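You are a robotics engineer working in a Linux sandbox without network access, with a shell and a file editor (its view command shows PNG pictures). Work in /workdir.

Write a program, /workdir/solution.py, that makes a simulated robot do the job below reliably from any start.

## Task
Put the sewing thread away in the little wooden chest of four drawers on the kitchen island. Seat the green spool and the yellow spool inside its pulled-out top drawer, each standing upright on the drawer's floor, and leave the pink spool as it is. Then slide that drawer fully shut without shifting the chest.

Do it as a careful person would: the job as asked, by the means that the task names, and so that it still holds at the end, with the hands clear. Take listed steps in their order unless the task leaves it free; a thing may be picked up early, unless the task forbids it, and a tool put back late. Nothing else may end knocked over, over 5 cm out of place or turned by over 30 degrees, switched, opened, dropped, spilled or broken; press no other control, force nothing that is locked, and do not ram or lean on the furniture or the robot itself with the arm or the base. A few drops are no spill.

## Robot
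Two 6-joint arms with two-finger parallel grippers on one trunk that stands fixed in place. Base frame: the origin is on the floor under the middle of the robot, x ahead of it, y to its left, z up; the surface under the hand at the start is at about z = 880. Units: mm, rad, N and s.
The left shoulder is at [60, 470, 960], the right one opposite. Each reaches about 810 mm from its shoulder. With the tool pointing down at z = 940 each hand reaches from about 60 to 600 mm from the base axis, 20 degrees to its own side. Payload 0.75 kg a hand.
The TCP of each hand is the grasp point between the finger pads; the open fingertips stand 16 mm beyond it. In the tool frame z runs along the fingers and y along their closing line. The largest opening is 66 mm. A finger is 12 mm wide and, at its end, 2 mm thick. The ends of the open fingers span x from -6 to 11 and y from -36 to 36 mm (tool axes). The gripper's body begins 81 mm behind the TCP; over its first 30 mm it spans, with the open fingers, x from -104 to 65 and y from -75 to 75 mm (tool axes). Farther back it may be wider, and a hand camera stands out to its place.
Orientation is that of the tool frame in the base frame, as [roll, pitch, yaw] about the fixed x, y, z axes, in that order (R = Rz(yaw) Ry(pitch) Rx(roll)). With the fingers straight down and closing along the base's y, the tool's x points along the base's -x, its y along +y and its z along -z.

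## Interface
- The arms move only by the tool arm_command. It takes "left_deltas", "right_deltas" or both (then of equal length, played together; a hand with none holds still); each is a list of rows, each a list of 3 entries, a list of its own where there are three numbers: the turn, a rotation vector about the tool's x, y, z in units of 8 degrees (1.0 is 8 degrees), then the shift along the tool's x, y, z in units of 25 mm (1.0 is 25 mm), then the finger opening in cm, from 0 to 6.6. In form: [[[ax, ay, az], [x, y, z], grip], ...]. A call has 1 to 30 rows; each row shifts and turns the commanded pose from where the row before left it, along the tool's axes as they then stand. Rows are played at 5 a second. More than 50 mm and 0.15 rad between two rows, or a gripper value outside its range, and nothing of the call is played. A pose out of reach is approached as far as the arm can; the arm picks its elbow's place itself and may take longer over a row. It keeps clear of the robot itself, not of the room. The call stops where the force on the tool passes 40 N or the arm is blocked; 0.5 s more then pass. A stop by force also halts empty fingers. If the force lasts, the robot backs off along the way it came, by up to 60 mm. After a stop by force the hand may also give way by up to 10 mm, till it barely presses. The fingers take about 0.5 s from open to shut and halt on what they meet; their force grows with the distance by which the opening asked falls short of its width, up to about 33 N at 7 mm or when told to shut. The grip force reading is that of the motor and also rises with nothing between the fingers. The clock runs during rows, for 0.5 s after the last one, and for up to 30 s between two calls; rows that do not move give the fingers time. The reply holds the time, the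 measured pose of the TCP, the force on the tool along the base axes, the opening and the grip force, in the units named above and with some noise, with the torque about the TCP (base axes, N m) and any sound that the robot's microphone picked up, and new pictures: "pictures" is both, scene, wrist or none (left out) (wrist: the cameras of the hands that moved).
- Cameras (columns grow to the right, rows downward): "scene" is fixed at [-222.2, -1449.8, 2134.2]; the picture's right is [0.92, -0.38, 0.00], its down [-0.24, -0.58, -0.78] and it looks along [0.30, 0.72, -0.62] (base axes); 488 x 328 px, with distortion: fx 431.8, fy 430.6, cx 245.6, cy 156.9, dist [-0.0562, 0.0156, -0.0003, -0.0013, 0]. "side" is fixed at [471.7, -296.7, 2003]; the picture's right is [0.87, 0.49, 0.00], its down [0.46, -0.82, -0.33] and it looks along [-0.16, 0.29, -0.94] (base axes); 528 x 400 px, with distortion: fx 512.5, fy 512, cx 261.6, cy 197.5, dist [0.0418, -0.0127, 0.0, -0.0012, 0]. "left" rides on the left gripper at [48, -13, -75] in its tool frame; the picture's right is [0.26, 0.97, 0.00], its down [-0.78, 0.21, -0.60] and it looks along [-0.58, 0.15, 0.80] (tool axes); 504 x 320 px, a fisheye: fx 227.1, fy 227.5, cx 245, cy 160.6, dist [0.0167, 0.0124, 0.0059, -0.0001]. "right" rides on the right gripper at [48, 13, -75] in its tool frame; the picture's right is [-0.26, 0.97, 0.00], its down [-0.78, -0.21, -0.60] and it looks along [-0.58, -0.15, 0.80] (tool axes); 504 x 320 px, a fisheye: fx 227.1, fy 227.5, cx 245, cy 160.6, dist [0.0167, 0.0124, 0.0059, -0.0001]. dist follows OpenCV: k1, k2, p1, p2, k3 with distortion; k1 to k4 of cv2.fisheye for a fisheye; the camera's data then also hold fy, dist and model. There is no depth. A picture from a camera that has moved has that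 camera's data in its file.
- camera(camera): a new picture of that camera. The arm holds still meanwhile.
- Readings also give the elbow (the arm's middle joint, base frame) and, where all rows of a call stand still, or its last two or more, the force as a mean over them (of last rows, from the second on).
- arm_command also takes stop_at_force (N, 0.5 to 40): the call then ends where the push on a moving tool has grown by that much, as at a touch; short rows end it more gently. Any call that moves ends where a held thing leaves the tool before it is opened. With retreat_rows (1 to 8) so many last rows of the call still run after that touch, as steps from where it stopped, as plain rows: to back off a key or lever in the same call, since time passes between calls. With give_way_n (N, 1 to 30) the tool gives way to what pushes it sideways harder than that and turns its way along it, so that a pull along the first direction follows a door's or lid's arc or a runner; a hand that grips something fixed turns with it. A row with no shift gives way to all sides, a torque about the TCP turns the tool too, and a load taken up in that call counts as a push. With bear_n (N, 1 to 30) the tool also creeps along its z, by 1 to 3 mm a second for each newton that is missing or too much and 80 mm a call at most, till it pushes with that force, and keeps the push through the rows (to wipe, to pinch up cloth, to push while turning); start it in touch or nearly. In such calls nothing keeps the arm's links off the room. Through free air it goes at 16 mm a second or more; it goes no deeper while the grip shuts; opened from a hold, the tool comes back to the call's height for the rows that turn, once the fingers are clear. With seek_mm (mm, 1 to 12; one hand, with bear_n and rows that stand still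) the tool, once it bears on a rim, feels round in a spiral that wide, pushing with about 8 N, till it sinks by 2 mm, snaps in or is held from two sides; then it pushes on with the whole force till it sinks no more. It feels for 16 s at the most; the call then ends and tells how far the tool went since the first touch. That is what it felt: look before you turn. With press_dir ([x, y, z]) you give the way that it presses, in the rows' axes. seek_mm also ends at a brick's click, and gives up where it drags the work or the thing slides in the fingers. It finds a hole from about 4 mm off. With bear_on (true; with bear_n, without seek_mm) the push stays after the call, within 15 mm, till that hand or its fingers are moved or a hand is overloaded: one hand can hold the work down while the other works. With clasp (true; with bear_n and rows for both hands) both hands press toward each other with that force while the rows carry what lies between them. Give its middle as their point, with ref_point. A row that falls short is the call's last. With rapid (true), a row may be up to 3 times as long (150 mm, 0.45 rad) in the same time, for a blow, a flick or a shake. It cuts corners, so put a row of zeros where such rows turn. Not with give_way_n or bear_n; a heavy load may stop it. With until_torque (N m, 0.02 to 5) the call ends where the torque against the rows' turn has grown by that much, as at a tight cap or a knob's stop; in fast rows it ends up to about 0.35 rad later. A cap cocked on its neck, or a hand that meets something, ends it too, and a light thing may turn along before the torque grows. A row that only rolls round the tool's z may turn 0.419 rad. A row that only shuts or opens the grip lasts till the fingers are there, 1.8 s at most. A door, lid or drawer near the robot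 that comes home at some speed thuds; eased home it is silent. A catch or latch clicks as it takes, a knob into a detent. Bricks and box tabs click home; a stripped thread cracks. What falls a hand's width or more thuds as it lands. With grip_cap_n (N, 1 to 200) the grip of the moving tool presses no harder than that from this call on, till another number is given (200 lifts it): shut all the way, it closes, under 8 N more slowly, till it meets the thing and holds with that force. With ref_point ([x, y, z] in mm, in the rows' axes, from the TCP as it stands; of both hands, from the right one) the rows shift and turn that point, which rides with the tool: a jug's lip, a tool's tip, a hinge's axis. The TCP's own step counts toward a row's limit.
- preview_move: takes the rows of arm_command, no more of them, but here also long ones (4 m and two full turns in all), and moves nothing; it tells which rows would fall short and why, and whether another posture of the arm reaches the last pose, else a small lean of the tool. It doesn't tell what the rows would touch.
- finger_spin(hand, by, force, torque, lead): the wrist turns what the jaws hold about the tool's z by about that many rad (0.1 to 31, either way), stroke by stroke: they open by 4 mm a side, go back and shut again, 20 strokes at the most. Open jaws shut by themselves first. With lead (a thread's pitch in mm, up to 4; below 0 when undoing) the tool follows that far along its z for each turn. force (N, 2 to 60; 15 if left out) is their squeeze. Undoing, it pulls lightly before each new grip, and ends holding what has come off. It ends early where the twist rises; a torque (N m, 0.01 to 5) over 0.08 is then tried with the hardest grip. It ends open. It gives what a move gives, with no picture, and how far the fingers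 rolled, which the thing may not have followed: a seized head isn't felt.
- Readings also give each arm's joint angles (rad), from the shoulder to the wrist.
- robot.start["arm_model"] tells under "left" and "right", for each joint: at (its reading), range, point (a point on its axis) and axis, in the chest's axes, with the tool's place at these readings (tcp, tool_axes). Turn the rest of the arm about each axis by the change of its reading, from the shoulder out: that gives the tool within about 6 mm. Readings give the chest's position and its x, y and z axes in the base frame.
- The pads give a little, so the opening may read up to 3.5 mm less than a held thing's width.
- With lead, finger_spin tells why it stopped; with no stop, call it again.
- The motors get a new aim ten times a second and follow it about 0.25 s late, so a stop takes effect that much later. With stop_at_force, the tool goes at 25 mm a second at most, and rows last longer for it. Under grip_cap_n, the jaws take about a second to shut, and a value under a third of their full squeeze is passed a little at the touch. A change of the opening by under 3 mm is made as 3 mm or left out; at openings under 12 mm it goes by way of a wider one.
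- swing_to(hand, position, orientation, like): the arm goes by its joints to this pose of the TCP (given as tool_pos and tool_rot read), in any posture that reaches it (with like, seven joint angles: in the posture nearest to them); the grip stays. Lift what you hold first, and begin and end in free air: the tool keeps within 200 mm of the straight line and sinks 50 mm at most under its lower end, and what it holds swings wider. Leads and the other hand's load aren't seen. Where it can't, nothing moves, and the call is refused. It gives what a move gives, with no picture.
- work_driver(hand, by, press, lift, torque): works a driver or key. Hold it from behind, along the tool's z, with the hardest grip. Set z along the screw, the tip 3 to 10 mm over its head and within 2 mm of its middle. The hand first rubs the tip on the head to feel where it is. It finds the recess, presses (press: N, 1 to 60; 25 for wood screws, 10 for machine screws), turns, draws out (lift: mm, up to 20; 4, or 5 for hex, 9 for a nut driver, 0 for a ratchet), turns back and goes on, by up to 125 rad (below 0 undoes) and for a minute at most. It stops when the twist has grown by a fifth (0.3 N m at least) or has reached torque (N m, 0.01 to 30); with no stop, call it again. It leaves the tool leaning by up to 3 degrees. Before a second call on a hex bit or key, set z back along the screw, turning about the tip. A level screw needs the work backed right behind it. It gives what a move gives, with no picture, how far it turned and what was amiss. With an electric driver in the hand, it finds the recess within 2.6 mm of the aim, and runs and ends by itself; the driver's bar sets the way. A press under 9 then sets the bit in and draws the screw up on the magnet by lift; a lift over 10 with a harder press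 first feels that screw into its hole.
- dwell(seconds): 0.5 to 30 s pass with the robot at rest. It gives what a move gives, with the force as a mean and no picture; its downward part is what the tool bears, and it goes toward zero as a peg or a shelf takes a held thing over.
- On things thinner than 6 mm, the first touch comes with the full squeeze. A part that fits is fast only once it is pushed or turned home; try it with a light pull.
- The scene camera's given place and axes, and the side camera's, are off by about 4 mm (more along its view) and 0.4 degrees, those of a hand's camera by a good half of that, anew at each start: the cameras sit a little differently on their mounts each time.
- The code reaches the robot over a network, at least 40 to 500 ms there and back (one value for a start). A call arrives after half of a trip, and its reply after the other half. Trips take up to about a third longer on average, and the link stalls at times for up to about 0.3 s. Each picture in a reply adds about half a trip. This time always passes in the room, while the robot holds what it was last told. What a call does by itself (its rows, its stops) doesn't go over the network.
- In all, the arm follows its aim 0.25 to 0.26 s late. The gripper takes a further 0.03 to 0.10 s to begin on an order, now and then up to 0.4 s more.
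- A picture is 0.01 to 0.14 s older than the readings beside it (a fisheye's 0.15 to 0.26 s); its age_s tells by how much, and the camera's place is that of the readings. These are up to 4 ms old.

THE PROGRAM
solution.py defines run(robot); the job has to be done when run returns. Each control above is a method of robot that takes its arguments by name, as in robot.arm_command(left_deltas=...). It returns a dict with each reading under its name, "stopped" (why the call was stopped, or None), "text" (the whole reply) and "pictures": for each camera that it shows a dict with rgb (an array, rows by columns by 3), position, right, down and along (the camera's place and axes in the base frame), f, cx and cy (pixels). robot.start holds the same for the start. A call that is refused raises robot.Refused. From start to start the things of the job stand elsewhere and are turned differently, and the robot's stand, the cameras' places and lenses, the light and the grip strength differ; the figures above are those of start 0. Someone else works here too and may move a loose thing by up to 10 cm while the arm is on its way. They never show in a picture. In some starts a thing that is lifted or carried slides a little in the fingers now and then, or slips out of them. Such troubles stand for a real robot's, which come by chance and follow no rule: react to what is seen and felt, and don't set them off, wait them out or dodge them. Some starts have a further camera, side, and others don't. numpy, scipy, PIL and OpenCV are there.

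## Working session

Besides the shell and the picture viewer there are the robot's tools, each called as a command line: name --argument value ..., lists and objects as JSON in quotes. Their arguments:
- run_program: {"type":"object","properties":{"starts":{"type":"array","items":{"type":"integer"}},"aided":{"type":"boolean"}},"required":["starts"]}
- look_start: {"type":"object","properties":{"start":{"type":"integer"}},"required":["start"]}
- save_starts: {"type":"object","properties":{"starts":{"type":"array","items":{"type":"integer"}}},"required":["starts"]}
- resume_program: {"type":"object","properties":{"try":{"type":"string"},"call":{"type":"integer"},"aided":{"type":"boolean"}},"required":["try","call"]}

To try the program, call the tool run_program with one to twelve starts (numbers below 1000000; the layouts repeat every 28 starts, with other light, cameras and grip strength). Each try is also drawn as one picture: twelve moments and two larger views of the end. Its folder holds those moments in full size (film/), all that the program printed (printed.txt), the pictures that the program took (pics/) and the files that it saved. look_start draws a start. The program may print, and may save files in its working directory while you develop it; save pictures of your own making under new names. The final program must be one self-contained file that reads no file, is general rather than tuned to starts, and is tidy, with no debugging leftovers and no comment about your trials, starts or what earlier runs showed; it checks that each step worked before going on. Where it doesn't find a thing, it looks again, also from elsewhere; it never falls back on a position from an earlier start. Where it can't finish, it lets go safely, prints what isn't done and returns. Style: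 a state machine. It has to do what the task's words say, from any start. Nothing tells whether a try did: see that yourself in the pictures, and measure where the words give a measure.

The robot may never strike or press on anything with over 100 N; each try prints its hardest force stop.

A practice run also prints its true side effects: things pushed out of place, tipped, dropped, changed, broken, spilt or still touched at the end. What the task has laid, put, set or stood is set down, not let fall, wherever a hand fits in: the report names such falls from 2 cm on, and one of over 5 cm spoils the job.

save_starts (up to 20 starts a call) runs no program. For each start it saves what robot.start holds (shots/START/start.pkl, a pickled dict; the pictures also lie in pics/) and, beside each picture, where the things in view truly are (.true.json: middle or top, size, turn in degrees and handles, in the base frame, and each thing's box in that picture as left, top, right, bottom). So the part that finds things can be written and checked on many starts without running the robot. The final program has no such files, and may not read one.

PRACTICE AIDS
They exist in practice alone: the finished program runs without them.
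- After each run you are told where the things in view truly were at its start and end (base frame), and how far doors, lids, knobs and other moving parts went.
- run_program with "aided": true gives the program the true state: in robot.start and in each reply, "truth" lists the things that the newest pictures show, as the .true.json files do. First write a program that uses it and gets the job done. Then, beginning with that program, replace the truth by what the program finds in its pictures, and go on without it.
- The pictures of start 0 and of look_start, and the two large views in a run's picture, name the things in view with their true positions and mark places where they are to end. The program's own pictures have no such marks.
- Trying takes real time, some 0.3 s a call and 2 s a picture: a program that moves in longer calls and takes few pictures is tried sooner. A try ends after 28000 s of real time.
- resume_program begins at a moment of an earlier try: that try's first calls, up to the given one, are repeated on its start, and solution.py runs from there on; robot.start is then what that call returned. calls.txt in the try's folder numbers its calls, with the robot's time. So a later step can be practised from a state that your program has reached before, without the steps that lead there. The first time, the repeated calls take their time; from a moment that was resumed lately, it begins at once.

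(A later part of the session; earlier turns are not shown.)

run_program --starts '[5012,5013,5014,5015,5033,5034,5035,5036,5037,5038,5039]'

```text
start 5012: the program ran to its end; ended at 159 s after 86 calls; force stops 0; side effects: none; picture: runs/021_start5012/film.png
truly, at the start (base frame, mm): thread spool middle [486.0, -203.0, 901.0], turned 19.0 degrees; thread drawer top [381.0, 0.0, 959.0], turned -90.0 degrees; thread spool middle [376.0, 217.0, 901.0], turned -152.0 degrees; thread drawer middle [357.0, 0.0, 976.0], slid to 112.0 (shut 0.0, open 112.0); thread spool middle [421.0, 8.0, 981.0], turned 180.0 degrees; pegs drawer middle [469.0, 0.0, 911.0], slid to 0.0 (shut 0.0, open 112.0); buttons drawer middle [469.0, -100.0, 976.0], slid to 0.0 (shut 0.0, open 112.0); little sewing chest middle [500.0, -50.0, 953.0], turned -90.0 degrees; coins drawer middle [469.0, -100.0, 911.0], slid to 0.0 (shut 0.0, open 112.0); ice dish middle [400.0, 350.0, 898.0], turned 90.0 degrees; takoyaki dumpling middle [618.0, -714.0, 898.0], turned 92.0 degrees; takoyaki dumpling middle [625.0, -763.0, 901.0], turned 94.0 degrees; takoyaki dumpling middle [634.0, -799.0, 900.0], turned 88.0 degrees; oblong plate middle [630.0, -780.0, 888.0], turned 90.0 degrees; tea top drawer middle [388.0, -710.0, 729.0], slid to 0.0 (shut 0.0, open 276.0); seasoning top drawer middle [388.0, 170.0, 729.0], slid to 0.0 (shut 0.0, open 276.0)
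truly, at the end (base frame, mm): thread spool middle [487.0, 7.0, 981.0], turned -2.0 degrees; thread spool middle [451.0, 1.0, 981.0], turned -113.0 degrees; thread drawer middle [470.0, 0.0, 976.0], slid to -0.0 (shut 0.0, open 112.0); ice dish middle [400.0, 350.0, 898.0], turned 90.0 degrees; white radish piece middle [400.0, 500.0, 930.0], turned 90.0 degrees; vacuum pump middle [388.0, 650.0, 1039.0], slid to -0.0 (shut 0.0, open 34.0); buttons drawer middle [469.0, -100.0, 976.0], slid to 0.0 (shut 0.0, open 112.0); vacuum keeper lid middle [403.0, 650.0, 975.0], turned to -0.0 degrees (shut 0.0, open 100.0); tableware top drawer middle [390.0, -270.0, 748.0], slid to 0.0 (shut 0.0, open 276.0); coins drawer middle [469.0, -100.0, 911.0], slid to 0.0 (shut 0.0, open 112.0); pegs drawer middle [470.0, 0.0, 911.0], slid to 0.0 (shut 0.0, open 112.0)
truly, parts that move: thread drawer slides from 0 (shut) to 112 (open) mm: 112 at the start, -0 to 112 on the way, -0 at the end; pegs drawer slides from 0 (shut) to 112 (open) mm: 0 at the start, 0 to 0 on the way, 0 at the end; buttons drawer slides from 0 (shut) to 112 (open) mm: 0 at the start, 0 to 0 on the way, 0 at the end; coins drawer slides from 0 (shut) to 112 (open) mm: 0 at the start, 0 to 0 on the way, 0 at the end; tea top drawer slides from 0 (shut) to 276 (open) mm: 0 at the start, 0 to 0 on the way, 0 at the end; seasoning top drawer slides from 0 (shut) to 276 (open) mm: 0 at the start, 0 to 0 on the way, 0 at the end; tableware top drawer slides from 0 (shut) to 276 (open) mm: 0 at the start, 0 to 0 on the way, 0 at the end; vacuum pump slides from 0 (shut) to 34 (open) mm: -0 at the start, -0 to -0 on the way, -0 at the end
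Done: both spools stand in the drawer, and it is shut.

start 5013: the program ran to its end; ended at 154 s after 97 calls; force stops 0; side effects: none; picture: runs/021_start5013/film.png
truly, at the start (base frame, mm): thread spool middle [288.0, -275.0, 901.0], turned -162.0 degrees; thread spool middle [390.0, 113.0, 901.0], turned 25.0 degrees; thread drawer middle [357.0, 0.0, 976.0], slid to 112.0 (shut 0.0, open 112.0); thread spool middle [421.0, 8.0, 981.0], turned -180.0 degrees; buttons drawer middle [469.0, -100.0, 976.0], slid to 0.0 (shut 0.0, open 112.0); coins drawer middle [469.0, -100.0, 911.0], slid to 0.0 (shut 0.0, open 112.0); pegs drawer middle [469.0, 0.0, 911.0], slid to 0.0 (shut 0.0, open 112.0); little sewing chest middle [500.0, -50.0, 953.0], turned -90.0 degrees; ice dish middle [400.0, 350.0, 898.0], turned 90.0 degrees; seasoning top drawer middle [388.0, 170.0, 729.0], slid to 0.0 (shut 0.0, open 276.0); tableware top drawer middle [390.0, -270.0, 748.0], slid to 0.0 (shut 0.0, open 276.0); noodle bowl middle [645.0, -250.0, 921.0], turned 90.0 degrees; yuzu half middle [680.0, 82.0, 902.0], turned 90.0 degrees; mandarin half middle [680.0, 138.0, 902.0], turned 90.0 degrees; small plate middle [680.0, 110.0, 891.0], turned 90.0 degrees; lettuce heart middle [644.0, -262.0, 899.0], turned 89.0 degrees
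truly, at the end (base frame, mm): thread spool middle [481.0, 5.0, 981.0], turned -131.0 degrees; thread spool middle [447.0, -1.0, 981.0], turned 86.0 degrees; thread drawer middle [469.0, 0.0, 976.0], slid to -0.0 (shut 0.0, open 112.0); ice dish middle [400.0, 350.0, 898.0], turned 90.0 degrees; white radish piece middle [400.0, 500.0, 930.0], turned 90.0 degrees; vacuum pump middle [388.0, 650.0, 1039.0], slid to -0.0 (shut 0.0, open 34.0); buttons drawer middle [469.0, -100.0, 976.0], slid to 0.0 (shut 0.0, open 112.0); vacuum keeper lid middle [402.0, 650.0, 975.0], turned to -0.0 degrees (shut 0.0, open 100.0); tableware top drawer middle [390.0, -270.0, 748.0], slid to 0.0 (shut 0.0, open 276.0); coins drawer middle [469.0, -100.0, 911.0], slid to 0.0 (shut 0.0, open 112.0); pegs drawer middle [469.0, 0.0, 911.0], slid to 0.0 (shut 0.0, open 112.0); thread spool middle [533.0, 8.0, 981.0], turned 180.0 degrees
truly, parts that move: thread drawer slides from 0 (shut) to 112 (open) mm: 112 at the start, -0 to 112 on the way, -0 at the end; buttons drawer slides from 0 (shut) to 112 (open) mm: 0 at the start, 0 to 0 on the way, 0 at the end; coins drawer slides from 0 (shut) to 112 (open) mm: 0 at the start, 0 to 0 on the way, 0 at the end; pegs drawer slides from 0 (shut) to 112 (open) mm: 0 at the start, 0 to 0 on the way, 0 at the end; seasoning top drawer slides from 0 (shut) to 276 (open) mm: 0 at the start, 0 to 0 on the way, 0 at the end; tableware top drawer slides from 0 (shut) to 276 (open) mm: 0 at the start, 0 to 0 on the way, 0 at the end; vacuum pump slides from 0 (shut) to 34 (open) mm: -0 at the start, -0 to -0 on the way, -0 at the end; vacuum keeper lid turns from 0 (shut) to 100 (open) degrees: -0 at the start, -0 to -0 on the way, -0 at the end
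Done: both spools stand in the drawer, and it is shut.

start 5014: the program ran to its end; ended at 201 s after 109 calls; force stops 0; side effects: none; picture: runs/021_start5014/film.png
truly, at the start (base frame, mm): thread spool middle [454.0, -106.0, 901.0], turned 102.0 degrees; thread drawer top [431.0, 100.0, 959.0], turned -90.0 degrees; thread spool middle [431.0, 188.0, 901.0], turned 178.0 degrees; thread drawer middle [407.0, 100.0, 976.0], slid to 112.0 (shut 0.0, open 112.0); thread spool middle [471.0, 108.0, 981.0], turned 180.0 degrees; ice dish middle [450.0, 450.0, 898.0], turned 90.0 degrees; pegs drawer middle [519.0, 100.0, 911.0], slid to 0.0 (shut 0.0, open 112.0); little sewing chest middle [550.0, 50.0, 953.0], turned -90.0 degrees; buttons drawer middle [519.0, 0.0, 976.0], slid to 0.0 (shut 0.0, open 112.0); takoyaki dumpling middle [668.0, -614.0, 898.0], turned 92.0 degrees; takoyaki dumpling middle [675.0, -663.0, 901.0], turned 94.0 degrees; tea top drawer middle [438.0, -610.0, 729.0], slid to 0.0 (shut 0.0, open 276.0); coins drawer middle [519.0, 0.0, 911.0], slid to 0.0 (shut 0.0, open 112.0); takoyaki dumpling middle [684.0, -699.0, 900.0], turned 88.0 degrees; oblong plate middle [680.0, -680.0, 888.0], turned 90.0 degrees; seasoning top drawer middle [438.0, 270.0, 729.0], slid to 0.0 (shut 0.0, open 276.0)
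truly, at the end (base frame, mm): thread spool middle [536.0, 91.0, 981.0], turned 70.0 degrees; thread spool middle [500.0, 100.0, 981.0], turned -92.0 degrees; thread drawer middle [520.0, 100.0, 976.0], slid to 0.0 (shut 0.0, open 112.0); ice dish middle [450.0, 450.0, 898.0], turned 90.0 degrees; white radish piece middle [450.0, 600.0, 930.0], turned 90.0 degrees; vacuum pump middle [438.0, 750.0, 1039.0], slid to -0.0 (shut 0.0, open 34.0); buttons drawer middle [519.0, 0.0, 976.0], slid to 0.0 (shut 0.0, open 112.0); vacuum keeper lid middle [453.0, 750.0, 975.0], turned to -0.0 degrees (shut 0.0, open 100.0); tableware top drawer middle [440.0, -170.0, 748.0], slid to 0.0 (shut 0.0, open 276.0); coins drawer middle [519.0, 0.0, 911.0], slid to 0.0 (shut 0.0, open 112.0); pegs drawer middle [520.0, 100.0, 911.0], slid to 0.0 (shut 0.0, open 112.0); release valve button middle [474.0, 772.0, 981.0], slid to -0.0 (shut 0.0, open 3.0)
truly, parts that move: thread drawer slides from 0 (shut) to 112 (open) mm: 112 at the start, -0 to 112 on the way, 0 at the end; pegs drawer slides from 0 (shut) to 112 (open) mm: 0 at the start, 0 to 0 on the way, 0 at the end; buttons drawer slides from 0 (shut) to 112 (open) mm: 0 at the start, 0 to 0 on the way, 0 at the end; tea top drawer slides from 0 (shut) to 276 (open) mm: 0 at the start, 0 to 0 on the way, 0 at the end; coins drawer slides from 0 (shut) to 112 (open) mm: 0 at the start, 0 to 0 on the way, 0 at the end; seasoning top drawer slides from 0 (shut) to 276 (open) mm: 0 at the start, 0 to 0 on the way, 0 at the end; tableware top drawer slides from 0 (shut) to 276 (open) mm: 0 at the start, 0 to 0 on the way, 0 at the end; tableware second drawer slides from 0 (shut) to 276 (open) mm: 0 at the start, 0 to 0 on the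 way, 0 at the end
Done: both spools stand in the drawer, and it is shut.

start 5015: the program ran to its end; ended at 145 s after 93 calls; force stops 0; side effects: none; picture: runs/021_start5015/film.png
truly, at the start (base frame, mm): thread spool middle [520.0, -220.0, 901.0], turned 43.0 degrees; thread drawer top [381.0, 50.0, 959.0], turned -90.0 degrees; thread spool middle [308.0, 211.0, 901.0], turned 72.0 degrees; thread drawer middle [357.0, 50.0, 976.0], slid to 112.0 (shut 0.0, open 112.0); thread spool middle [421.0, 58.0, 981.0], turned 180.0 degrees; pegs drawer middle [469.0, 50.0, 911.0], slid to 0.0 (shut 0.0, open 112.0); takoyaki dumpling middle [618.0, -664.0, 898.0], turned 92.0 degrees; buttons drawer middle [469.0, -50.0, 976.0], slid to 0.0 (shut 0.0, open 112.0); little sewing chest middle [500.0, 0.0, 953.0], turned -90.0 degrees; takoyaki dumpling middle [625.0, -713.0, 901.0], turned 94.0 degrees; ice dish middle [400.0, 400.0, 898.0], turned 90.0 degrees; takoyaki dumpling middle [634.0, -749.0, 900.0], turned 88.0 degrees; oblong plate middle [630.0, -730.0, 888.0], turned 90.0 degrees; tea top drawer middle [388.0, -660.0, 729.0], slid to 0.0 (shut 0.0, open 276.0); takoyaki dumpling middle [634.0, -803.0, 901.0], turned 89.0 degrees; coins drawer middle [469.0, -50.0, 911.0], slid to 0.0 (shut 0.0, open 112.0)
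truly, at the end (base frame, mm): thread spool middle [485.0, 58.0, 981.0], turned 63.0 degrees; thread spool middle [445.0, 50.0, 981.0], turned 112.0 degrees; thread drawer middle [469.0, 50.0, 976.0], slid to 0.0 (shut 0.0, open 112.0); ice dish middle [400.0, 400.0, 898.0], turned 90.0 degrees; white radish piece middle [400.0, 550.0, 930.0], turned 90.0 degrees; vacuum pump middle [388.0, 700.0, 1039.0], slid to -0.0 (shut 0.0, open 34.0); buttons drawer middle [469.0, -50.0, 976.0], slid to 0.0 (shut 0.0, open 112.0); tableware top drawer middle [390.0, -220.0, 748.0], slid to 0.0 (shut 0.0, open 276.0); vacuum keeper lid middle [403.0, 700.0, 975.0], turned to -0.0 degrees (shut 0.0, open 100.0); coins drawer middle [469.0, -50.0, 911.0], slid to 0.0 (shut 0.0, open 112.0); pegs drawer middle [469.0, 50.0, 911.0], slid to 0.0 (shut 0.0, open 112.0); thread spool middle [533.0, 58.0, 981.0], turned 180.0 degrees
truly, parts that move: thread drawer slides from 0 (shut) to 112 (open) mm: 112 at the start, -0 to 112 on the way, 0 at the end; pegs drawer slides from 0 (shut) to 112 (open) mm: 0 at the start, 0 to 0 on the way, 0 at the end; buttons drawer slides from 0 (shut) to 112 (open) mm: 0 at the start, 0 to 0 on the way, 0 at the end; tea top drawer slides from 0 (shut) to 276 (open) mm: 0 at the start, 0 to 0 on the way, 0 at the end; coins drawer slides from 0 (shut) to 112 (open) mm: 0 at the start, 0 to 0 on the way, 0 at the end; seasoning top drawer slides from 0 (shut) to 276 (open) mm: 0 at the start, 0 to 0 on the way, 0 at the end; tableware top drawer slides from 0 (shut) to 276 (open) mm: 0 at the start, 0 to 0 on the way, 0 at the end; tableware second drawer slides from 0 (shut) to 276 (open) mm: 0 at the start, 0 to 0 on the way, 0 at the end
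Done: both spools stand in the drawer, and it is shut.

start 5033: the program ran to its end; ended at 143 s after 85 calls; force stops 0; side effects: none; picture: runs/021_start5033/film.png
truly, at the start (base frame, mm): thread spool middle [469.0, -155.0, 901.0], turned -124.0 degrees; thread drawer top [381.0, 50.0, 959.0], turned -90.0 degrees; thread spool middle [349.0, 185.0, 901.0], turned -45.0 degrees; thread drawer middle [357.0, 50.0, 976.0], slid to 112.0 (shut 0.0, open 112.0); thread spool middle [421.0, 58.0, 981.0], turned 180.0 degrees; pegs drawer middle [469.0, 50.0, 911.0], slid to 0.0 (shut 0.0, open 112.0); buttons drawer middle [469.0, -50.0, 976.0], slid to 0.0 (shut 0.0, open 112.0); little sewing chest middle [500.0, 0.0, 953.0], turned -90.0 degrees; takoyaki dumpling middle [618.0, -664.0, 898.0], turned 92.0 degrees; takoyaki dumpling middle [625.0, -713.0, 901.0], turned 94.0 degrees; ice dish middle [400.0, 400.0, 898.0], turned 90.0 degrees; takoyaki dumpling middle [634.0, -749.0, 900.0], turned 88.0 degrees; oblong plate middle [630.0, -730.0, 888.0], turned 90.0 degrees; tea top drawer middle [388.0, -660.0, 729.0], slid to 0.0 (shut 0.0, open 276.0); takoyaki dumpling middle [634.0, -803.0, 901.0], turned 89.0 degrees; coins drawer middle [469.0, -50.0, 911.0], slid to 0.0 (shut 0.0, open 112.0)
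truly, at the end (base frame, mm): thread spool middle [487.0, 53.0, 981.0], turned -135.0 degrees; thread spool middle [447.0, 51.0, 981.0], turned 35.0 degrees; thread drawer middle [470.0, 50.0, 976.0], slid to -0.0 (shut 0.0, open 112.0); ice dish middle [400.0, 400.0, 898.0], turned 90.0 degrees; white radish piece middle [400.0, 550.0, 930.0], turned 90.0 degrees; vacuum pump middle [388.0, 700.0, 1039.0], slid to -0.0 (shut 0.0, open 34.0); buttons drawer middle [470.0, -50.0, 976.0], slid to 0.0 (shut 0.0, open 112.0); vacuum keeper lid middle [403.0, 700.0, 975.0], turned to -0.0 degrees (shut 0.0, open 100.0); tableware top drawer middle [390.0, -220.0, 748.0], slid to 0.0 (shut 0.0, open 276.0); coins drawer middle [470.0, -50.0, 911.0], slid to 0.0 (shut 0.0, open 112.0); pegs drawer middle [470.0, 50.0, 911.0], slid to 0.0 (shut 0.0, open 112.0); release valve button middle [424.0, 722.0, 981.0], slid to -0.0 (shut 0.0, open 3.0); vacuum keeper middle [400.0, 700.0, 923.0], turned 90.0 degrees
truly, parts that move: thread drawer slides from 0 (shut) to 112 (open) mm: 112 at the start, -0 to 112 on the way, -0 at the end; pegs drawer slides from 0 (shut) to 112 (open) mm: 0 at the start, 0 to 0 on the way, 0 at the end; buttons drawer slides from 0 (shut) to 112 (open) mm: 0 at the start, 0 to 0 on the way, 0 at the end; tea top drawer slides from 0 (shut) to 276 (open) mm: 0 at the start, 0 to 0 on the way, 0 at the end; coins drawer slides from 0 (shut) to 112 (open) mm: 0 at the start, 0 to 0 on the way, 0 at the end; seasoning top drawer slides from 0 (shut) to 276 (open) mm: 0 at the start, 0 to 0 on the way, 0 at the end; tableware top drawer slides from 0 (shut) to 276 (open) mm: 0 at the start, 0 to 0 on the way, 0 at the end; vacuum keeper lid turns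 from 0 (shut) to 100 (open) degrees: -0 at the start, -0 to -0 on the way, -0 at the end
Done: both spools stand in the drawer, and it is shut.

start 5034: the program ran to its end; ended at 194 s after 119 calls; force stops 0; side effects: none; picture: runs/021_start5034/film.png
truly, at the start (base frame, mm): thread spool middle [377.0, -41.0, 901.0], turned 117.0 degrees; thread drawer top [431.0, 50.0, 959.0], turned -90.0 degrees; thread spool middle [364.0, 107.0, 901.0], turned 177.0 degrees; thread drawer middle [407.0, 50.0, 976.0], slid to 112.0 (shut 0.0, open 112.0); thread spool middle [471.0, 58.0, 981.0], turned 180.0 degrees; buttons drawer middle [519.0, -50.0, 976.0], slid to 0.0 (shut 0.0, open 112.0); coins drawer middle [519.0, -50.0, 911.0], slid to 0.0 (shut 0.0, open 112.0); pegs drawer middle [519.0, 50.0, 911.0], slid to 0.0 (shut 0.0, open 112.0); little sewing chest middle [550.0, 0.0, 953.0], turned -90.0 degrees; ice dish middle [450.0, 400.0, 898.0], turned 90.0 degrees; seasoning top drawer middle [438.0, 220.0, 729.0], slid to 0.0 (shut 0.0, open 276.0); tableware top drawer middle [440.0, -220.0, 748.0], slid to 0.0 (shut 0.0, open 276.0); white radish piece middle [450.0, 550.0, 930.0], turned 90.0 degrees
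truly, at the end (base frame, mm): thread spool middle [539.0, 61.0, 981.0], turned 118.0 degrees; thread spool middle [498.0, 50.0, 981.0], turned -83.0 degrees; thread drawer middle [519.0, 50.0, 976.0], slid to 0.0 (shut 0.0, open 112.0); ice dish middle [450.0, 400.0, 898.0], turned 90.0 degrees; white radish piece middle [450.0, 550.0, 930.0], turned 90.0 degrees; vacuum pump middle [438.0, 700.0, 1039.0], slid to -0.0 (shut 0.0, open 34.0); buttons drawer middle [519.0, -50.0, 976.0], slid to 0.0 (shut 0.0, open 112.0); vacuum keeper lid middle [453.0, 700.0, 975.0], turned to -0.0 degrees (shut 0.0, open 100.0); tableware top drawer middle [440.0, -220.0, 748.0], slid to 0.0 (shut 0.0, open 276.0); coins drawer middle [519.0, -50.0, 911.0], slid to 0.0 (shut 0.0, open 112.0); pegs drawer middle [519.0, 50.0, 911.0], slid to 0.0 (shut 0.0, open 112.0)
truly, parts that move: thread drawer slides from 0 (shut) to 112 (open) mm: 112 at the start, -0 to 112 on the way, 0 at the end; buttons drawer slides from 0 (shut) to 112 (open) mm: 0 at the start, 0 to 0 on the way, 0 at the end; coins drawer slides from 0 (shut) to 112 (open) mm: 0 at the start, 0 to 0 on the way, 0 at the end; pegs drawer slides from 0 (shut) to 112 (open) mm: 0 at the start, 0 to 0 on the way, 0 at the end; seasoning top drawer slides from 0 (shut) to 276 (open) mm: 0 at the start, 0 to 0 on the way, 0 at the end; tableware top drawer slides from 0 (shut) to 276 (open) mm: 0 at the start, 0 to 0 on the way, 0 at the end; vacuum pump slides from 0 (shut) to 34 (open) mm: -0 at the start, -0 to -0 on the way, -0 at the end; vacuum keeper lid turns from 0 (shut) to 100 (open) degrees: -0 at the start, -0 to -0 on the way, -0 at the end
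Done: both spools stand in the drawer, and it is shut.

start 5035: the program ran to its end; ended at 156 s after 81 calls; force stops 0; side effects: none; picture: runs/021_start5035/film.png
truly, at the start (base frame, mm): thread spool middle [314.0, -111.0, 901.0], turned 99.0 degrees; thread drawer top [381.0, 0.0, 959.0], turned -90.0 degrees; thread spool middle [459.0, 178.0, 901.0], turned 122.0 degrees; thread drawer middle [357.0, 0.0, 976.0], slid to 112.0 (shut 0.0, open 112.0); thread spool middle [421.0, 8.0, 981.0], turned -180.0 degrees; buttons drawer middle [469.0, -100.0, 976.0], slid to 0.0 (shut 0.0, open 112.0); coins drawer middle [469.0, -100.0, 911.0], slid to 0.0 (shut 0.0, open 112.0); little sewing chest middle [500.0, -50.0, 953.0], turned -90.0 degrees; pegs drawer middle [469.0, 0.0, 911.0], slid to 0.0 (shut 0.0, open 112.0); ice dish middle [400.0, 350.0, 898.0], turned 90.0 degrees; tableware top drawer middle [390.0, -270.0, 748.0], slid to 0.0 (shut 0.0, open 276.0); seasoning top drawer middle [388.0, 170.0, 729.0], slid to 0.0 (shut 0.0, open 276.0); lettuce heart middle [644.0, -227.0, 898.0], turned 83.0 degrees; noodle bowl middle [645.0, -250.0, 921.0], turned 90.0 degrees
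truly, at the end (base frame, mm): thread spool middle [483.0, 5.0, 981.0], turned 99.0 degrees; thread spool middle [449.0, 1.0, 981.0], turned 161.0 degrees; thread drawer middle [469.0, 0.0, 976.0], slid to -0.0 (shut 0.0, open 112.0); ice dish middle [400.0, 350.0, 898.0], turned 90.0 degrees; white radish piece middle [400.0, 500.0, 930.0], turned 90.0 degrees; vacuum pump middle [388.0, 650.0, 1039.0], slid to -0.0 (shut 0.0, open 34.0); buttons drawer middle [469.0, -100.0, 976.0], slid to 0.0 (shut 0.0, open 112.0); vacuum keeper lid middle [402.0, 650.0, 975.0], turned to -0.0 degrees (shut 0.0, open 100.0); tableware top drawer middle [390.0, -270.0, 748.0], slid to 0.0 (shut 0.0, open 276.0); coins drawer middle [469.0, -100.0, 911.0], slid to 0.0 (shut 0.0, open 112.0); pegs drawer middle [469.0, 0.0, 911.0], slid to 0.0 (shut 0.0, open 112.0)
truly, parts that move: thread drawer slides from 0 (shut) to 112 (open) mm: 112 at the start, -0 to 112 on the way, -0 at the end; buttons drawer slides from 0 (shut) to 112 (open) mm: 0 at the start, 0 to 0 on the way, 0 at the end; coins drawer slides from 0 (shut) to 112 (open) mm: 0 at the start, 0 to 0 on the way, 0 at the end; pegs drawer slides from 0 (shut) to 112 (open) mm: 0 at the start, 0 to 0 on the way, 0 at the end; tableware top drawer slides from 0 (shut) to 276 (open) mm: 0 at the start, 0 to 0 on the way, 0 at the end; seasoning top drawer slides from 0 (shut) to 276 (open) mm: 0 at the start, 0 to 0 on the way, 0 at the end; vacuum pump slides from 0 (shut) to 34 (open) mm: -0 at the start, -0 to -0 on the way, -0 at the end; vacuum keeper lid turns from 0 (shut) to 100 (open) degrees: -0 at the start, -0 to -0 on the way, -0 at the end
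Done: both spools stand in the drawer, and it is shut.

start 5036: the program ran to its end; ended at 264 s after 154 calls; force stops 0; side effects: none; picture: runs/021_start5036/film.png
truly, at the start (base frame, mm): thread spool middle [528.0, -153.0, 901.0], turned 81.0 degrees; thread drawer top [431.0, 100.0, 959.0], turned -90.0 degrees; thread spool middle [396.0, 150.0, 901.0], turned 93.0 degrees; thread drawer middle [407.0, 100.0, 976.0], slid to 112.0 (shut 0.0, open 112.0); thread spool middle [471.0, 108.0, 981.0], turned 180.0 degrees; pegs drawer middle [519.0, 100.0, 911.0], slid to 0.0 (shut 0.0, open 112.0); ice dish middle [450.0, 450.0, 898.0], turned 90.0 degrees; buttons drawer middle [519.0, 0.0, 976.0], slid to 0.0 (shut 0.0, open 112.0); little sewing chest middle [550.0, 50.0, 953.0], turned -90.0 degrees; coins drawer middle [519.0, 0.0, 911.0], slid to 0.0 (shut 0.0, open 112.0); takoyaki dumpling middle [675.0, -663.0, 901.0], turned 94.0 degrees; takoyaki dumpling middle [668.0, -614.0, 898.0], turned 92.0 degrees; tea top drawer middle [438.0, -610.0, 729.0], slid to 0.0 (shut 0.0, open 276.0); takoyaki dumpling middle [684.0, -699.0, 900.0], turned 88.0 degrees; oblong plate middle [680.0, -680.0, 888.0], turned 90.0 degrees; seasoning top drawer middle [438.0, 270.0, 729.0], slid to 0.0 (shut 0.0, open 276.0)
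truly, at the end (base frame, mm): thread spool middle [536.0, 94.0, 981.0], turned 62.0 degrees; thread spool middle [497.0, 101.0, 981.0], turned 168.0 degrees; thread drawer middle [519.0, 100.0, 976.0], slid to 0.0 (shut 0.0, open 112.0); ice dish middle [450.0, 450.0, 898.0], turned 90.0 degrees; white radish piece middle [450.0, 600.0, 930.0], turned 90.0 degrees; vacuum pump middle [438.0, 750.0, 1039.0], slid to -0.0 (shut 0.0, open 34.0); buttons drawer middle [519.0, 0.0, 976.0], slid to 0.0 (shut 0.0, open 112.0); vacuum keeper lid middle [453.0, 750.0, 975.0], turned to -0.0 degrees (shut 0.0, open 100.0); tableware top drawer middle [440.0, -170.0, 748.0], slid to 0.0 (shut 0.0, open 276.0); coins drawer middle [519.0, 0.0, 911.0], slid to 0.0 (shut 0.0, open 112.0); pegs drawer middle [519.0, 100.0, 911.0], slid to 0.0 (shut 0.0, open 112.0); release valve button middle [474.0, 772.0, 981.0], slid to -0.0 (shut 0.0, open 3.0); vacuum keeper middle [450.0, 750.0, 923.0], turned 90.0 degrees; thread spool middle [583.0, 108.0, 981.0], turned 180.0 degrees
truly, parts that move: thread drawer slides from 0 (shut) to 112 (open) mm: 112 at the start, -0 to 112 on the way, 0 at the end; pegs drawer slides from 0 (shut) to 112 (open) mm: 0 at the start, 0 to 0 on the way, 0 at the end; buttons drawer slides from 0 (shut) to 112 (open) mm: 0 at the start, 0 to 0 on the way, 0 at the end; coins drawer slides from 0 (shut) to 112 (open) mm: 0 at the start, 0 to 0 on the way, 0 at the end; tea top drawer slides from 0 (shut) to 276 (open) mm: 0 at the start, 0 to 0 on the way, 0 at the end; seasoning top drawer slides from 0 (shut) to 276 (open) mm: 0 at the start, 0 to 0 on the way, 0 at the end; tableware top drawer slides from 0 (shut) to 276 (open) mm: 0 at the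 start, 0 to 0 on the way, 0 at the end; tableware second drawer slides from 0 (shut) to 276 (open) mm: 0 at the start, 0 to 0 on the way, 0 at the end
Done: both spools stand in the drawer, and it is shut.

start 5037: the program ran to its end; ended at 153 s after 88 calls; force stops 0; side effects: none; picture: runs/021_start5037/film.png
truly, at the start (base frame, mm): thread spool middle [291.0, -24.0, 901.0], turned -116.0 degrees; thread drawer top [381.0, 100.0, 959.0], turned -90.0 degrees; thread spool middle [345.0, 312.0, 901.0], turned -23.0 degrees; thread drawer middle [357.0, 100.0, 976.0], slid to 112.0 (shut 0.0, open 112.0); thread spool middle [421.0, 108.0, 981.0], turned 180.0 degrees; ice dish middle [400.0, 450.0, 898.0], turned 90.0 degrees; pegs drawer middle [469.0, 100.0, 911.0], slid to 0.0 (shut 0.0, open 112.0); little sewing chest middle [500.0, 50.0, 953.0], turned -90.0 degrees; buttons drawer middle [469.0, 0.0, 976.0], slid to 0.0 (shut 0.0, open 112.0); coins drawer middle [469.0, 0.0, 911.0], slid to 0.0 (shut 0.0, open 112.0); seasoning top drawer middle [388.0, 270.0, 729.0], slid to 0.0 (shut 0.0, open 276.0); white radish piece middle [400.0, 600.0, 930.0], turned 90.0 degrees; pickling cucumber middle [671.0, 348.0, 903.0], turned 90.0 degrees; mandarin half middle [680.0, 238.0, 902.0], turned 90.0 degrees; small plate middle [680.0, 210.0, 891.0], turned 90.0 degrees; yuzu half middle [680.0, 182.0, 902.0], turned 90.0 degrees
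truly, at the end (base frame, mm): thread spool middle [486.0, 82.0, 981.0], turned 154.0 degrees; thread spool middle [466.0, 115.0, 981.0], turned -74.0 degrees; thread drawer middle [469.0, 100.0, 976.0], slid to -0.0 (shut 0.0, open 112.0); ice dish middle [400.0, 450.0, 898.0], turned 90.0 degrees; white radish piece middle [400.0, 600.0, 930.0], turned 90.0 degrees; vacuum pump middle [388.0, 750.0, 1039.0], slid to -0.0 (shut 0.0, open 34.0); buttons drawer middle [469.0, 0.0, 976.0], slid to 0.0 (shut 0.0, open 112.0); vacuum keeper lid middle [403.0, 750.0, 975.0], turned to -0.0 degrees (shut 0.0, open 100.0); tableware top drawer middle [390.0, -170.0, 748.0], slid to 0.0 (shut 0.0, open 276.0); coins drawer middle [469.0, 0.0, 911.0], slid to 0.0 (shut 0.0, open 112.0); pegs drawer middle [469.0, 100.0, 911.0], slid to 0.0 (shut 0.0, open 112.0)
truly, parts that move: thread drawer slides from 0 (shut) to 112 (open) mm: 112 at the start, -0 to 112 on the way, -0 at the end; pegs drawer slides from 0 (shut) to 112 (open) mm: 0 at the start, 0 to 0 on the way, 0 at the end; buttons drawer slides from 0 (shut) to 112 (open) mm: 0 at the start, 0 to 0 on the way, 0 at the end; coins drawer slides from 0 (shut) to 112 (open) mm: 0 at the start, 0 to 0 on the way, 0 at the end; seasoning top drawer slides from 0 (shut) to 276 (open) mm: 0 at the start, 0 to 0 on the way, 0 at the end; tableware top drawer slides from 0 (shut) to 276 (open) mm: 0 at the start, 0 to 0 on the way, 0 at the end; tableware second drawer slides from 0 (shut) to 276 (open) mm: 0 at the start, 0 to 0 on the way, 0 at the end; vacuum pump slides from 0 (shut) to 34 (open) mm: -0 at the start, -0 to -0 on the way, -0 at the end
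Done: both spools stand in the drawer, and it is shut.

start 5038: the program ran to its end; ended at 151 s after 87 calls; force stops 0; side effects: none; picture: runs/021_start5038/film.png
truly, at the start (base frame, mm): thread spool middle [344.0, -232.0, 901.0], turned 166.0 degrees; thread drawer top [381.0, 50.0, 959.0], turned -90.0 degrees; thread spool middle [361.0, 182.0, 901.0], turned -149.0 degrees; thread drawer middle [357.0, 50.0, 976.0], slid to 112.0 (shut 0.0, open 112.0); thread spool middle [421.0, 58.0, 981.0], turned -180.0 degrees; buttons drawer middle [469.0, -50.0, 976.0], slid to 0.0 (shut 0.0, open 112.0); button middle [493.0, -50.0, 962.0], turned -180.0 degrees; coins drawer middle [469.0, -50.0, 911.0], slid to 0.0 (shut 0.0, open 112.0); little sewing chest middle [500.0, 0.0, 953.0], turned -90.0 degrees; pegs drawer middle [469.0, 50.0, 911.0], slid to 0.0 (shut 0.0, open 112.0); ice dish middle [400.0, 400.0, 898.0], turned 90.0 degrees; tableware top drawer middle [390.0, -220.0, 748.0], slid to 0.0 (shut 0.0, open 276.0); seasoning top drawer middle [388.0, 220.0, 729.0], slid to 0.0 (shut 0.0, open 276.0); lettuce heart middle [644.0, -177.0, 898.0], turned 83.0 degrees; noodle bowl middle [645.0, -200.0, 921.0], turned 90.0 degrees; lettuce heart middle [644.0, -212.0, 899.0], turned 89.0 degrees
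truly, at the end (base frame, mm): thread spool middle [486.0, 62.0, 981.0], turned 176.0 degrees; thread spool middle [446.0, 51.0, 981.0], turned -59.0 degrees; thread drawer middle [469.0, 50.0, 976.0], slid to 0.0 (shut 0.0, open 112.0); ice dish middle [400.0, 400.0, 898.0], turned 90.0 degrees; white radish piece middle [400.0, 550.0, 930.0], turned 90.0 degrees; vacuum pump middle [388.0, 700.0, 1039.0], slid to -0.0 (shut 0.0, open 34.0); buttons drawer middle [469.0, -50.0, 976.0], slid to 0.0 (shut 0.0, open 112.0); vacuum keeper lid middle [402.0, 700.0, 975.0], turned to -0.0 degrees (shut 0.0, open 100.0); tableware top drawer middle [390.0, -220.0, 748.0], slid to 0.0 (shut 0.0, open 276.0); coins drawer middle [469.0, -50.0, 911.0], slid to 0.0 (shut 0.0, open 112.0); pegs drawer middle [469.0, 50.0, 911.0], slid to 0.0 (shut 0.0, open 112.0); thread spool middle [533.0, 58.0, 981.0], turned 180.0 degrees
truly, parts that move: thread drawer slides from 0 (shut) to 112 (open) mm: 112 at the start, -0 to 112 on the way, 0 at the end; buttons drawer slides from 0 (shut) to 112 (open) mm: 0 at the start, 0 to 0 on the way, 0 at the end; coins drawer slides from 0 (shut) to 112 (open) mm: 0 at the start, 0 to 0 on the way, 0 at the end; pegs drawer slides from 0 (shut) to 112 (open) mm: 0 at the start, 0 to 0 on the way, 0 at the end; tableware top drawer slides from 0 (shut) to 276 (open) mm: 0 at the start, 0 to 0 on the way, 0 at the end; seasoning top drawer slides from 0 (shut) to 276 (open) mm: 0 at the start, 0 to 0 on the way, 0 at the end; vacuum keeper lid turns from 0 (shut) to 100 (open) degrees: -0 at the start, -0 to -0 on the way, -0 at the end; tableware second drawer slides from 0 (shut) to 276 (open) mm: 0 at the start, 0 to 0 on the way, 0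 at the end
Done: both spools stand in the drawer, and it is shut.

start 5039: the program ran to its end; ended at 171 s after 92 calls; force stops 0; side effects: none; picture: runs/021_start5039/film.png
truly, at the start (base frame, mm): thread spool middle [386.0, -304.0, 901.0], turned 118.0 degrees; thread drawer top [381.0, 50.0, 959.0], turned -90.0 degrees; thread spool middle [449.0, 160.0, 901.0], turned 143.0 degrees; thread drawer middle [357.0, 50.0, 976.0], slid to 112.0 (shut 0.0, open 112.0); thread spool middle [421.0, 58.0, 981.0], turned 180.0 degrees; buttons drawer middle [469.0, -50.0, 976.0], slid to 0.0 (shut 0.0, open 112.0); button middle [493.0, -50.0, 962.0], turned 180.0 degrees; coins drawer middle [469.0, -50.0, 911.0], slid to -0.0 (shut 0.0, open 112.0); little sewing chest middle [500.0, 0.0, 953.0], turned -90.0 degrees; pegs drawer middle [469.0, 50.0, 911.0], slid to -0.0 (shut 0.0, open 112.0); tableware top drawer middle [390.0, -220.0, 748.0], slid to 0.0 (shut 0.0, open 276.0); ice dish middle [400.0, 400.0, 898.0], turned 90.0 degrees; noodle bowl middle [645.0, -200.0, 921.0], turned 90.0 degrees; lettuce heart middle [644.0, -177.0, 898.0], turned 83.0 degrees; seasoning top drawer middle [388.0, 220.0, 729.0], slid to 0.0 (shut 0.0, open 276.0); lettuce heart middle [644.0, -212.0, 899.0], turned 89.0 degrees
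truly, at the end (base frame, mm): thread spool middle [484.0, 59.0, 981.0], turned 137.0 degrees; thread spool middle [447.0, 49.0, 981.0], turned -127.0 degrees; thread drawer middle [469.0, 50.0, 976.0], slid to 0.0 (shut 0.0, open 112.0); ice dish middle [400.0, 400.0, 898.0], turned 90.0 degrees; white radish piece middle [400.0, 550.0, 930.0], turned 90.0 degrees; vacuum pump middle [388.0, 700.0, 1039.0], slid to -0.0 (shut 0.0, open 34.0); buttons drawer middle [469.0, -50.0, 976.0], slid to 0.0 (shut 0.0, open 112.0); vacuum keeper lid middle [403.0, 700.0, 975.0], turned to -0.0 degrees (shut 0.0, open 100.0); tableware top drawer middle [390.0, -220.0, 748.0], slid to 0.0 (shut 0.0, open 276.0); coins drawer middle [469.0, -50.0, 911.0], slid to 0.0 (shut 0.0, open 112.0); pegs drawer middle [469.0, 50.0, 911.0], slid to 0.0 (shut 0.0, open 112.0)
truly, parts that move: thread drawer slides from 0 (shut) to 112 (open) mm: 112 at the start, -0 to 112 on the way, 0 at the end; buttons drawer slides from 0 (shut) to 112 (open) mm: 0 at the start, 0 to 0 on the way, 0 at the end; coins drawer slides from 0 (shut) to 112 (open) mm: -0 at the start, -0 to -0 on the way, 0 at the end; pegs drawer slides from 0 (shut) to 112 (open) mm: -0 at the start, -0 to -0 on the way, 0 at the end; tableware top drawer slides from 0 (shut) to 276 (open) mm: 0 at the start, 0 to 0 on the way, 0 at the end; seasoning top drawer slides from 0 (shut) to 276 (open) mm: 0 at the start, 0 to 0 on the way, 0 at the end; tableware second drawer slides from 0 (shut) to 276 (open) mm: 0 at the start, 0 to 0 on the way, 0 at the end; vacuum pump slides from 0 (shut) to 34 (open) mm: -0 at the start, -0 to -0 on the way, -0 at the end
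Done: both spools stand in the drawer, and it is shut.
```

```bash
cd /workdir; md5sum solution.py v/final_a.py; ls runs | grep ^021; ls runs/021_start5036 runs/021_start5036/film; for d in runs/021_*; do echo $d $(cat $d/printed.txt | tr '\n' '|'); done
```

```text
9e9011e9e6bfaeeb541748440cd1251c  solution.py
9e9011e9e6bfaeeb541748440cd1251c  v/final_a.py
021_start5012
021_start5013
021_start5014
021_start5015
021_start5033
021_start5034
021_start5035
021_start5036
021_start5037
021_start5038
021_start5039
runs/021_start5036:
calls.txt
film
film.png
pics
printed.txt
solution.py

runs/021_start5036/film:
00_0s.png
01_19s.png
02_42s.png
03_64s.png
04_83s.png
05_100s.png
06_113s.png
07_133s.png
08_162s.png
09_197s.png
10_235s.png
11_264s.png
runs/021_start5012 Done: both spools stand in the drawer, and it is shut.|
runs/021_start5013 Done: both spools stand in the drawer, and it is shut.|
runs/021_start5014 Done: both spools stand in the drawer, and it is shut.|
runs/021_start5015 Done: both spools stand in the drawer, and it is shut.|
runs/021_start5033 Done: both spools stand in the drawer, and it is shut.|
runs/021_start5034 Done: both spools stand in the drawer, and it is shut.|
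runs/021_start5035 Done: both spools stand in the drawer, and it is shut.|
runs/021_start5036 Done: both spools stand in the drawer, and it is shut.|
runs/021_start5037 Done: both spools stand in the drawer, and it is shut.|
runs/021_start5038 Done: both spools stand in the drawer, and it is shut.|
runs/021_start5039 Done: both spools stand in the drawer, and it is shut.|
```

View /workdir/runs/021_start5036/film.png

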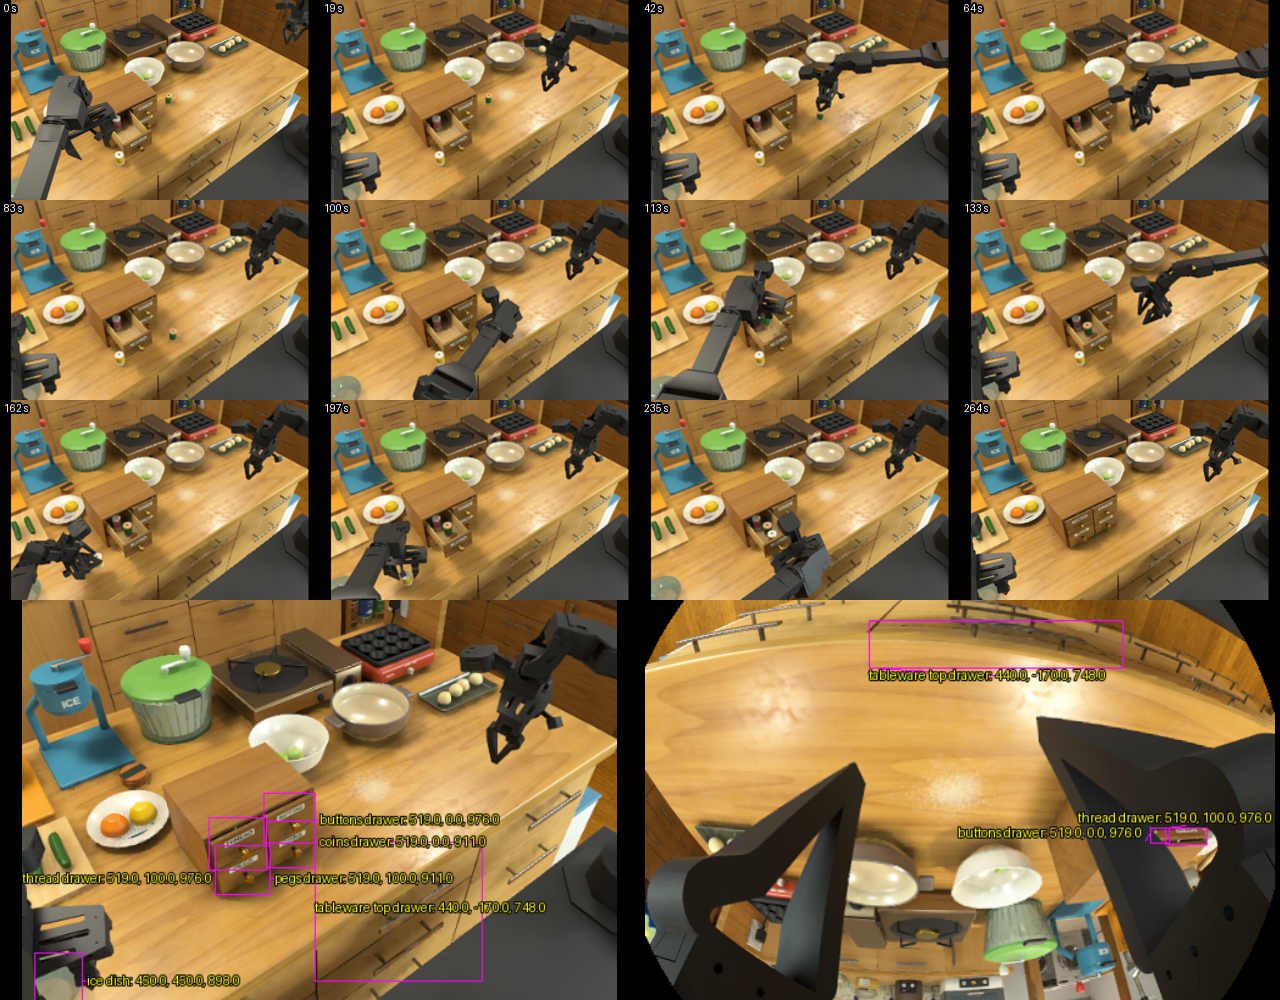

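View /workdir/runs/021_start5033/film.png

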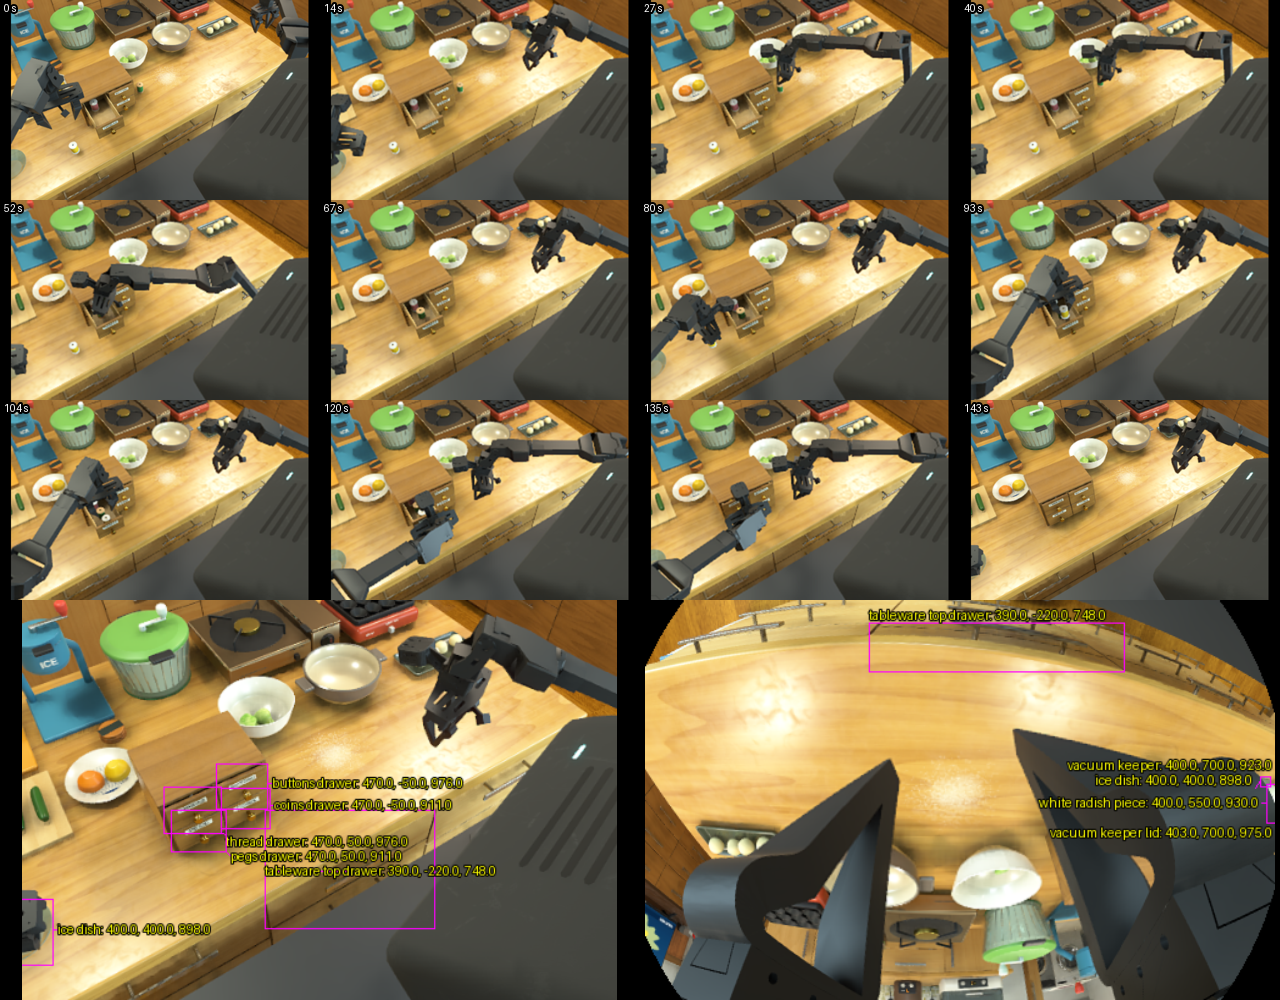

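```bash
cd /workdir; ls runs/021_start5033/pics | tail -12; python3 - <<'E'
import glob,cv2,numpy as np
tiles=[]
for d in sorted(glob.glob('runs/021_*')):
    left=sorted(f for f in glob.glob(d+'/pics/*left*') if f.endswith(('.png','.jpg')))
    a=cv2.imread(left[-2]); a=cv2.resize(a[40:260,130:370],(260,238),interpolation=cv2.INTER_CUBIC)
    e=cv2.imread(sorted(glob.glob(d+'/film/*.png'))[-1]); e=cv2.resize(e,(356,238),interpolation=cv2.INTER_AREA)[:,20:220]
    t=np.hstack([a,e]); cv2.putText(t,d[-4:],(4,20),0,.7,(0,255,255),2); tiles.append(t)
tiles+= [np.zeros_like(tiles[0])]*(-len(tiles)%3)
cv2.imwrite('v/check021.png',np.vstack([np.hstack(tiles[i:i+3]) for i in range(0,len(tiles),3)]))
E
grep -il -E "left the tool|stopped|thud" runs/021_*/calls.txt; head -5 runs/021_start5033/calls.txt
```

```text
091_right.json
091_right.png
093_right.json
093_right.png
096_right.json
096_right.png
098_right.json
098_right.png
100_right.json
100_right.png
103_right.json
103_right.png
1 4.0 s arm_command
2 5.8 s arm_command
3 6.6 s arm_command
4 6.8 s camera
5 13.7 s arm_command
```

View /workdir/v/check021.png

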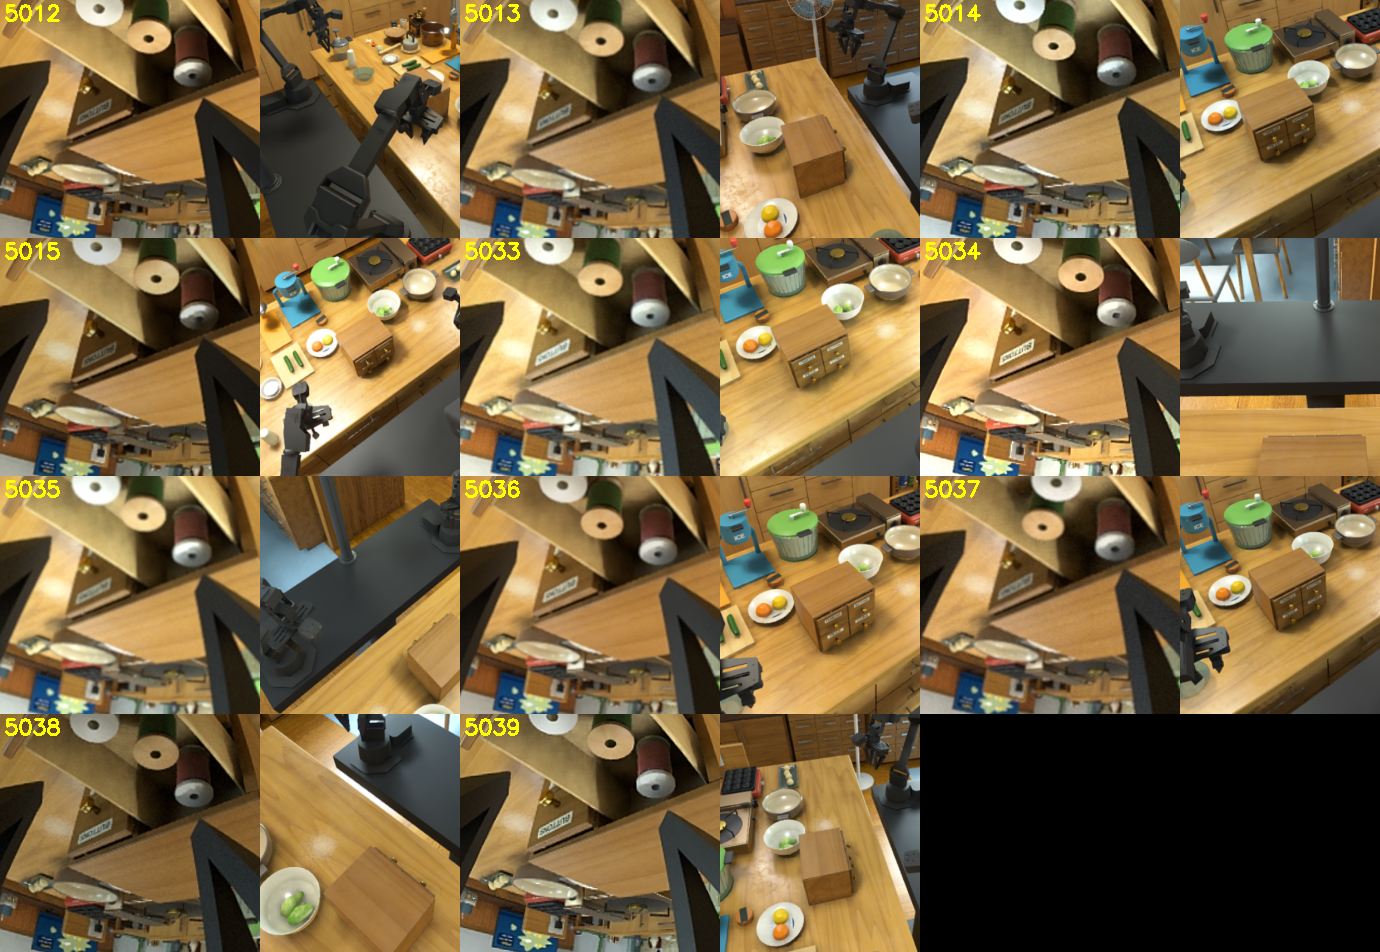

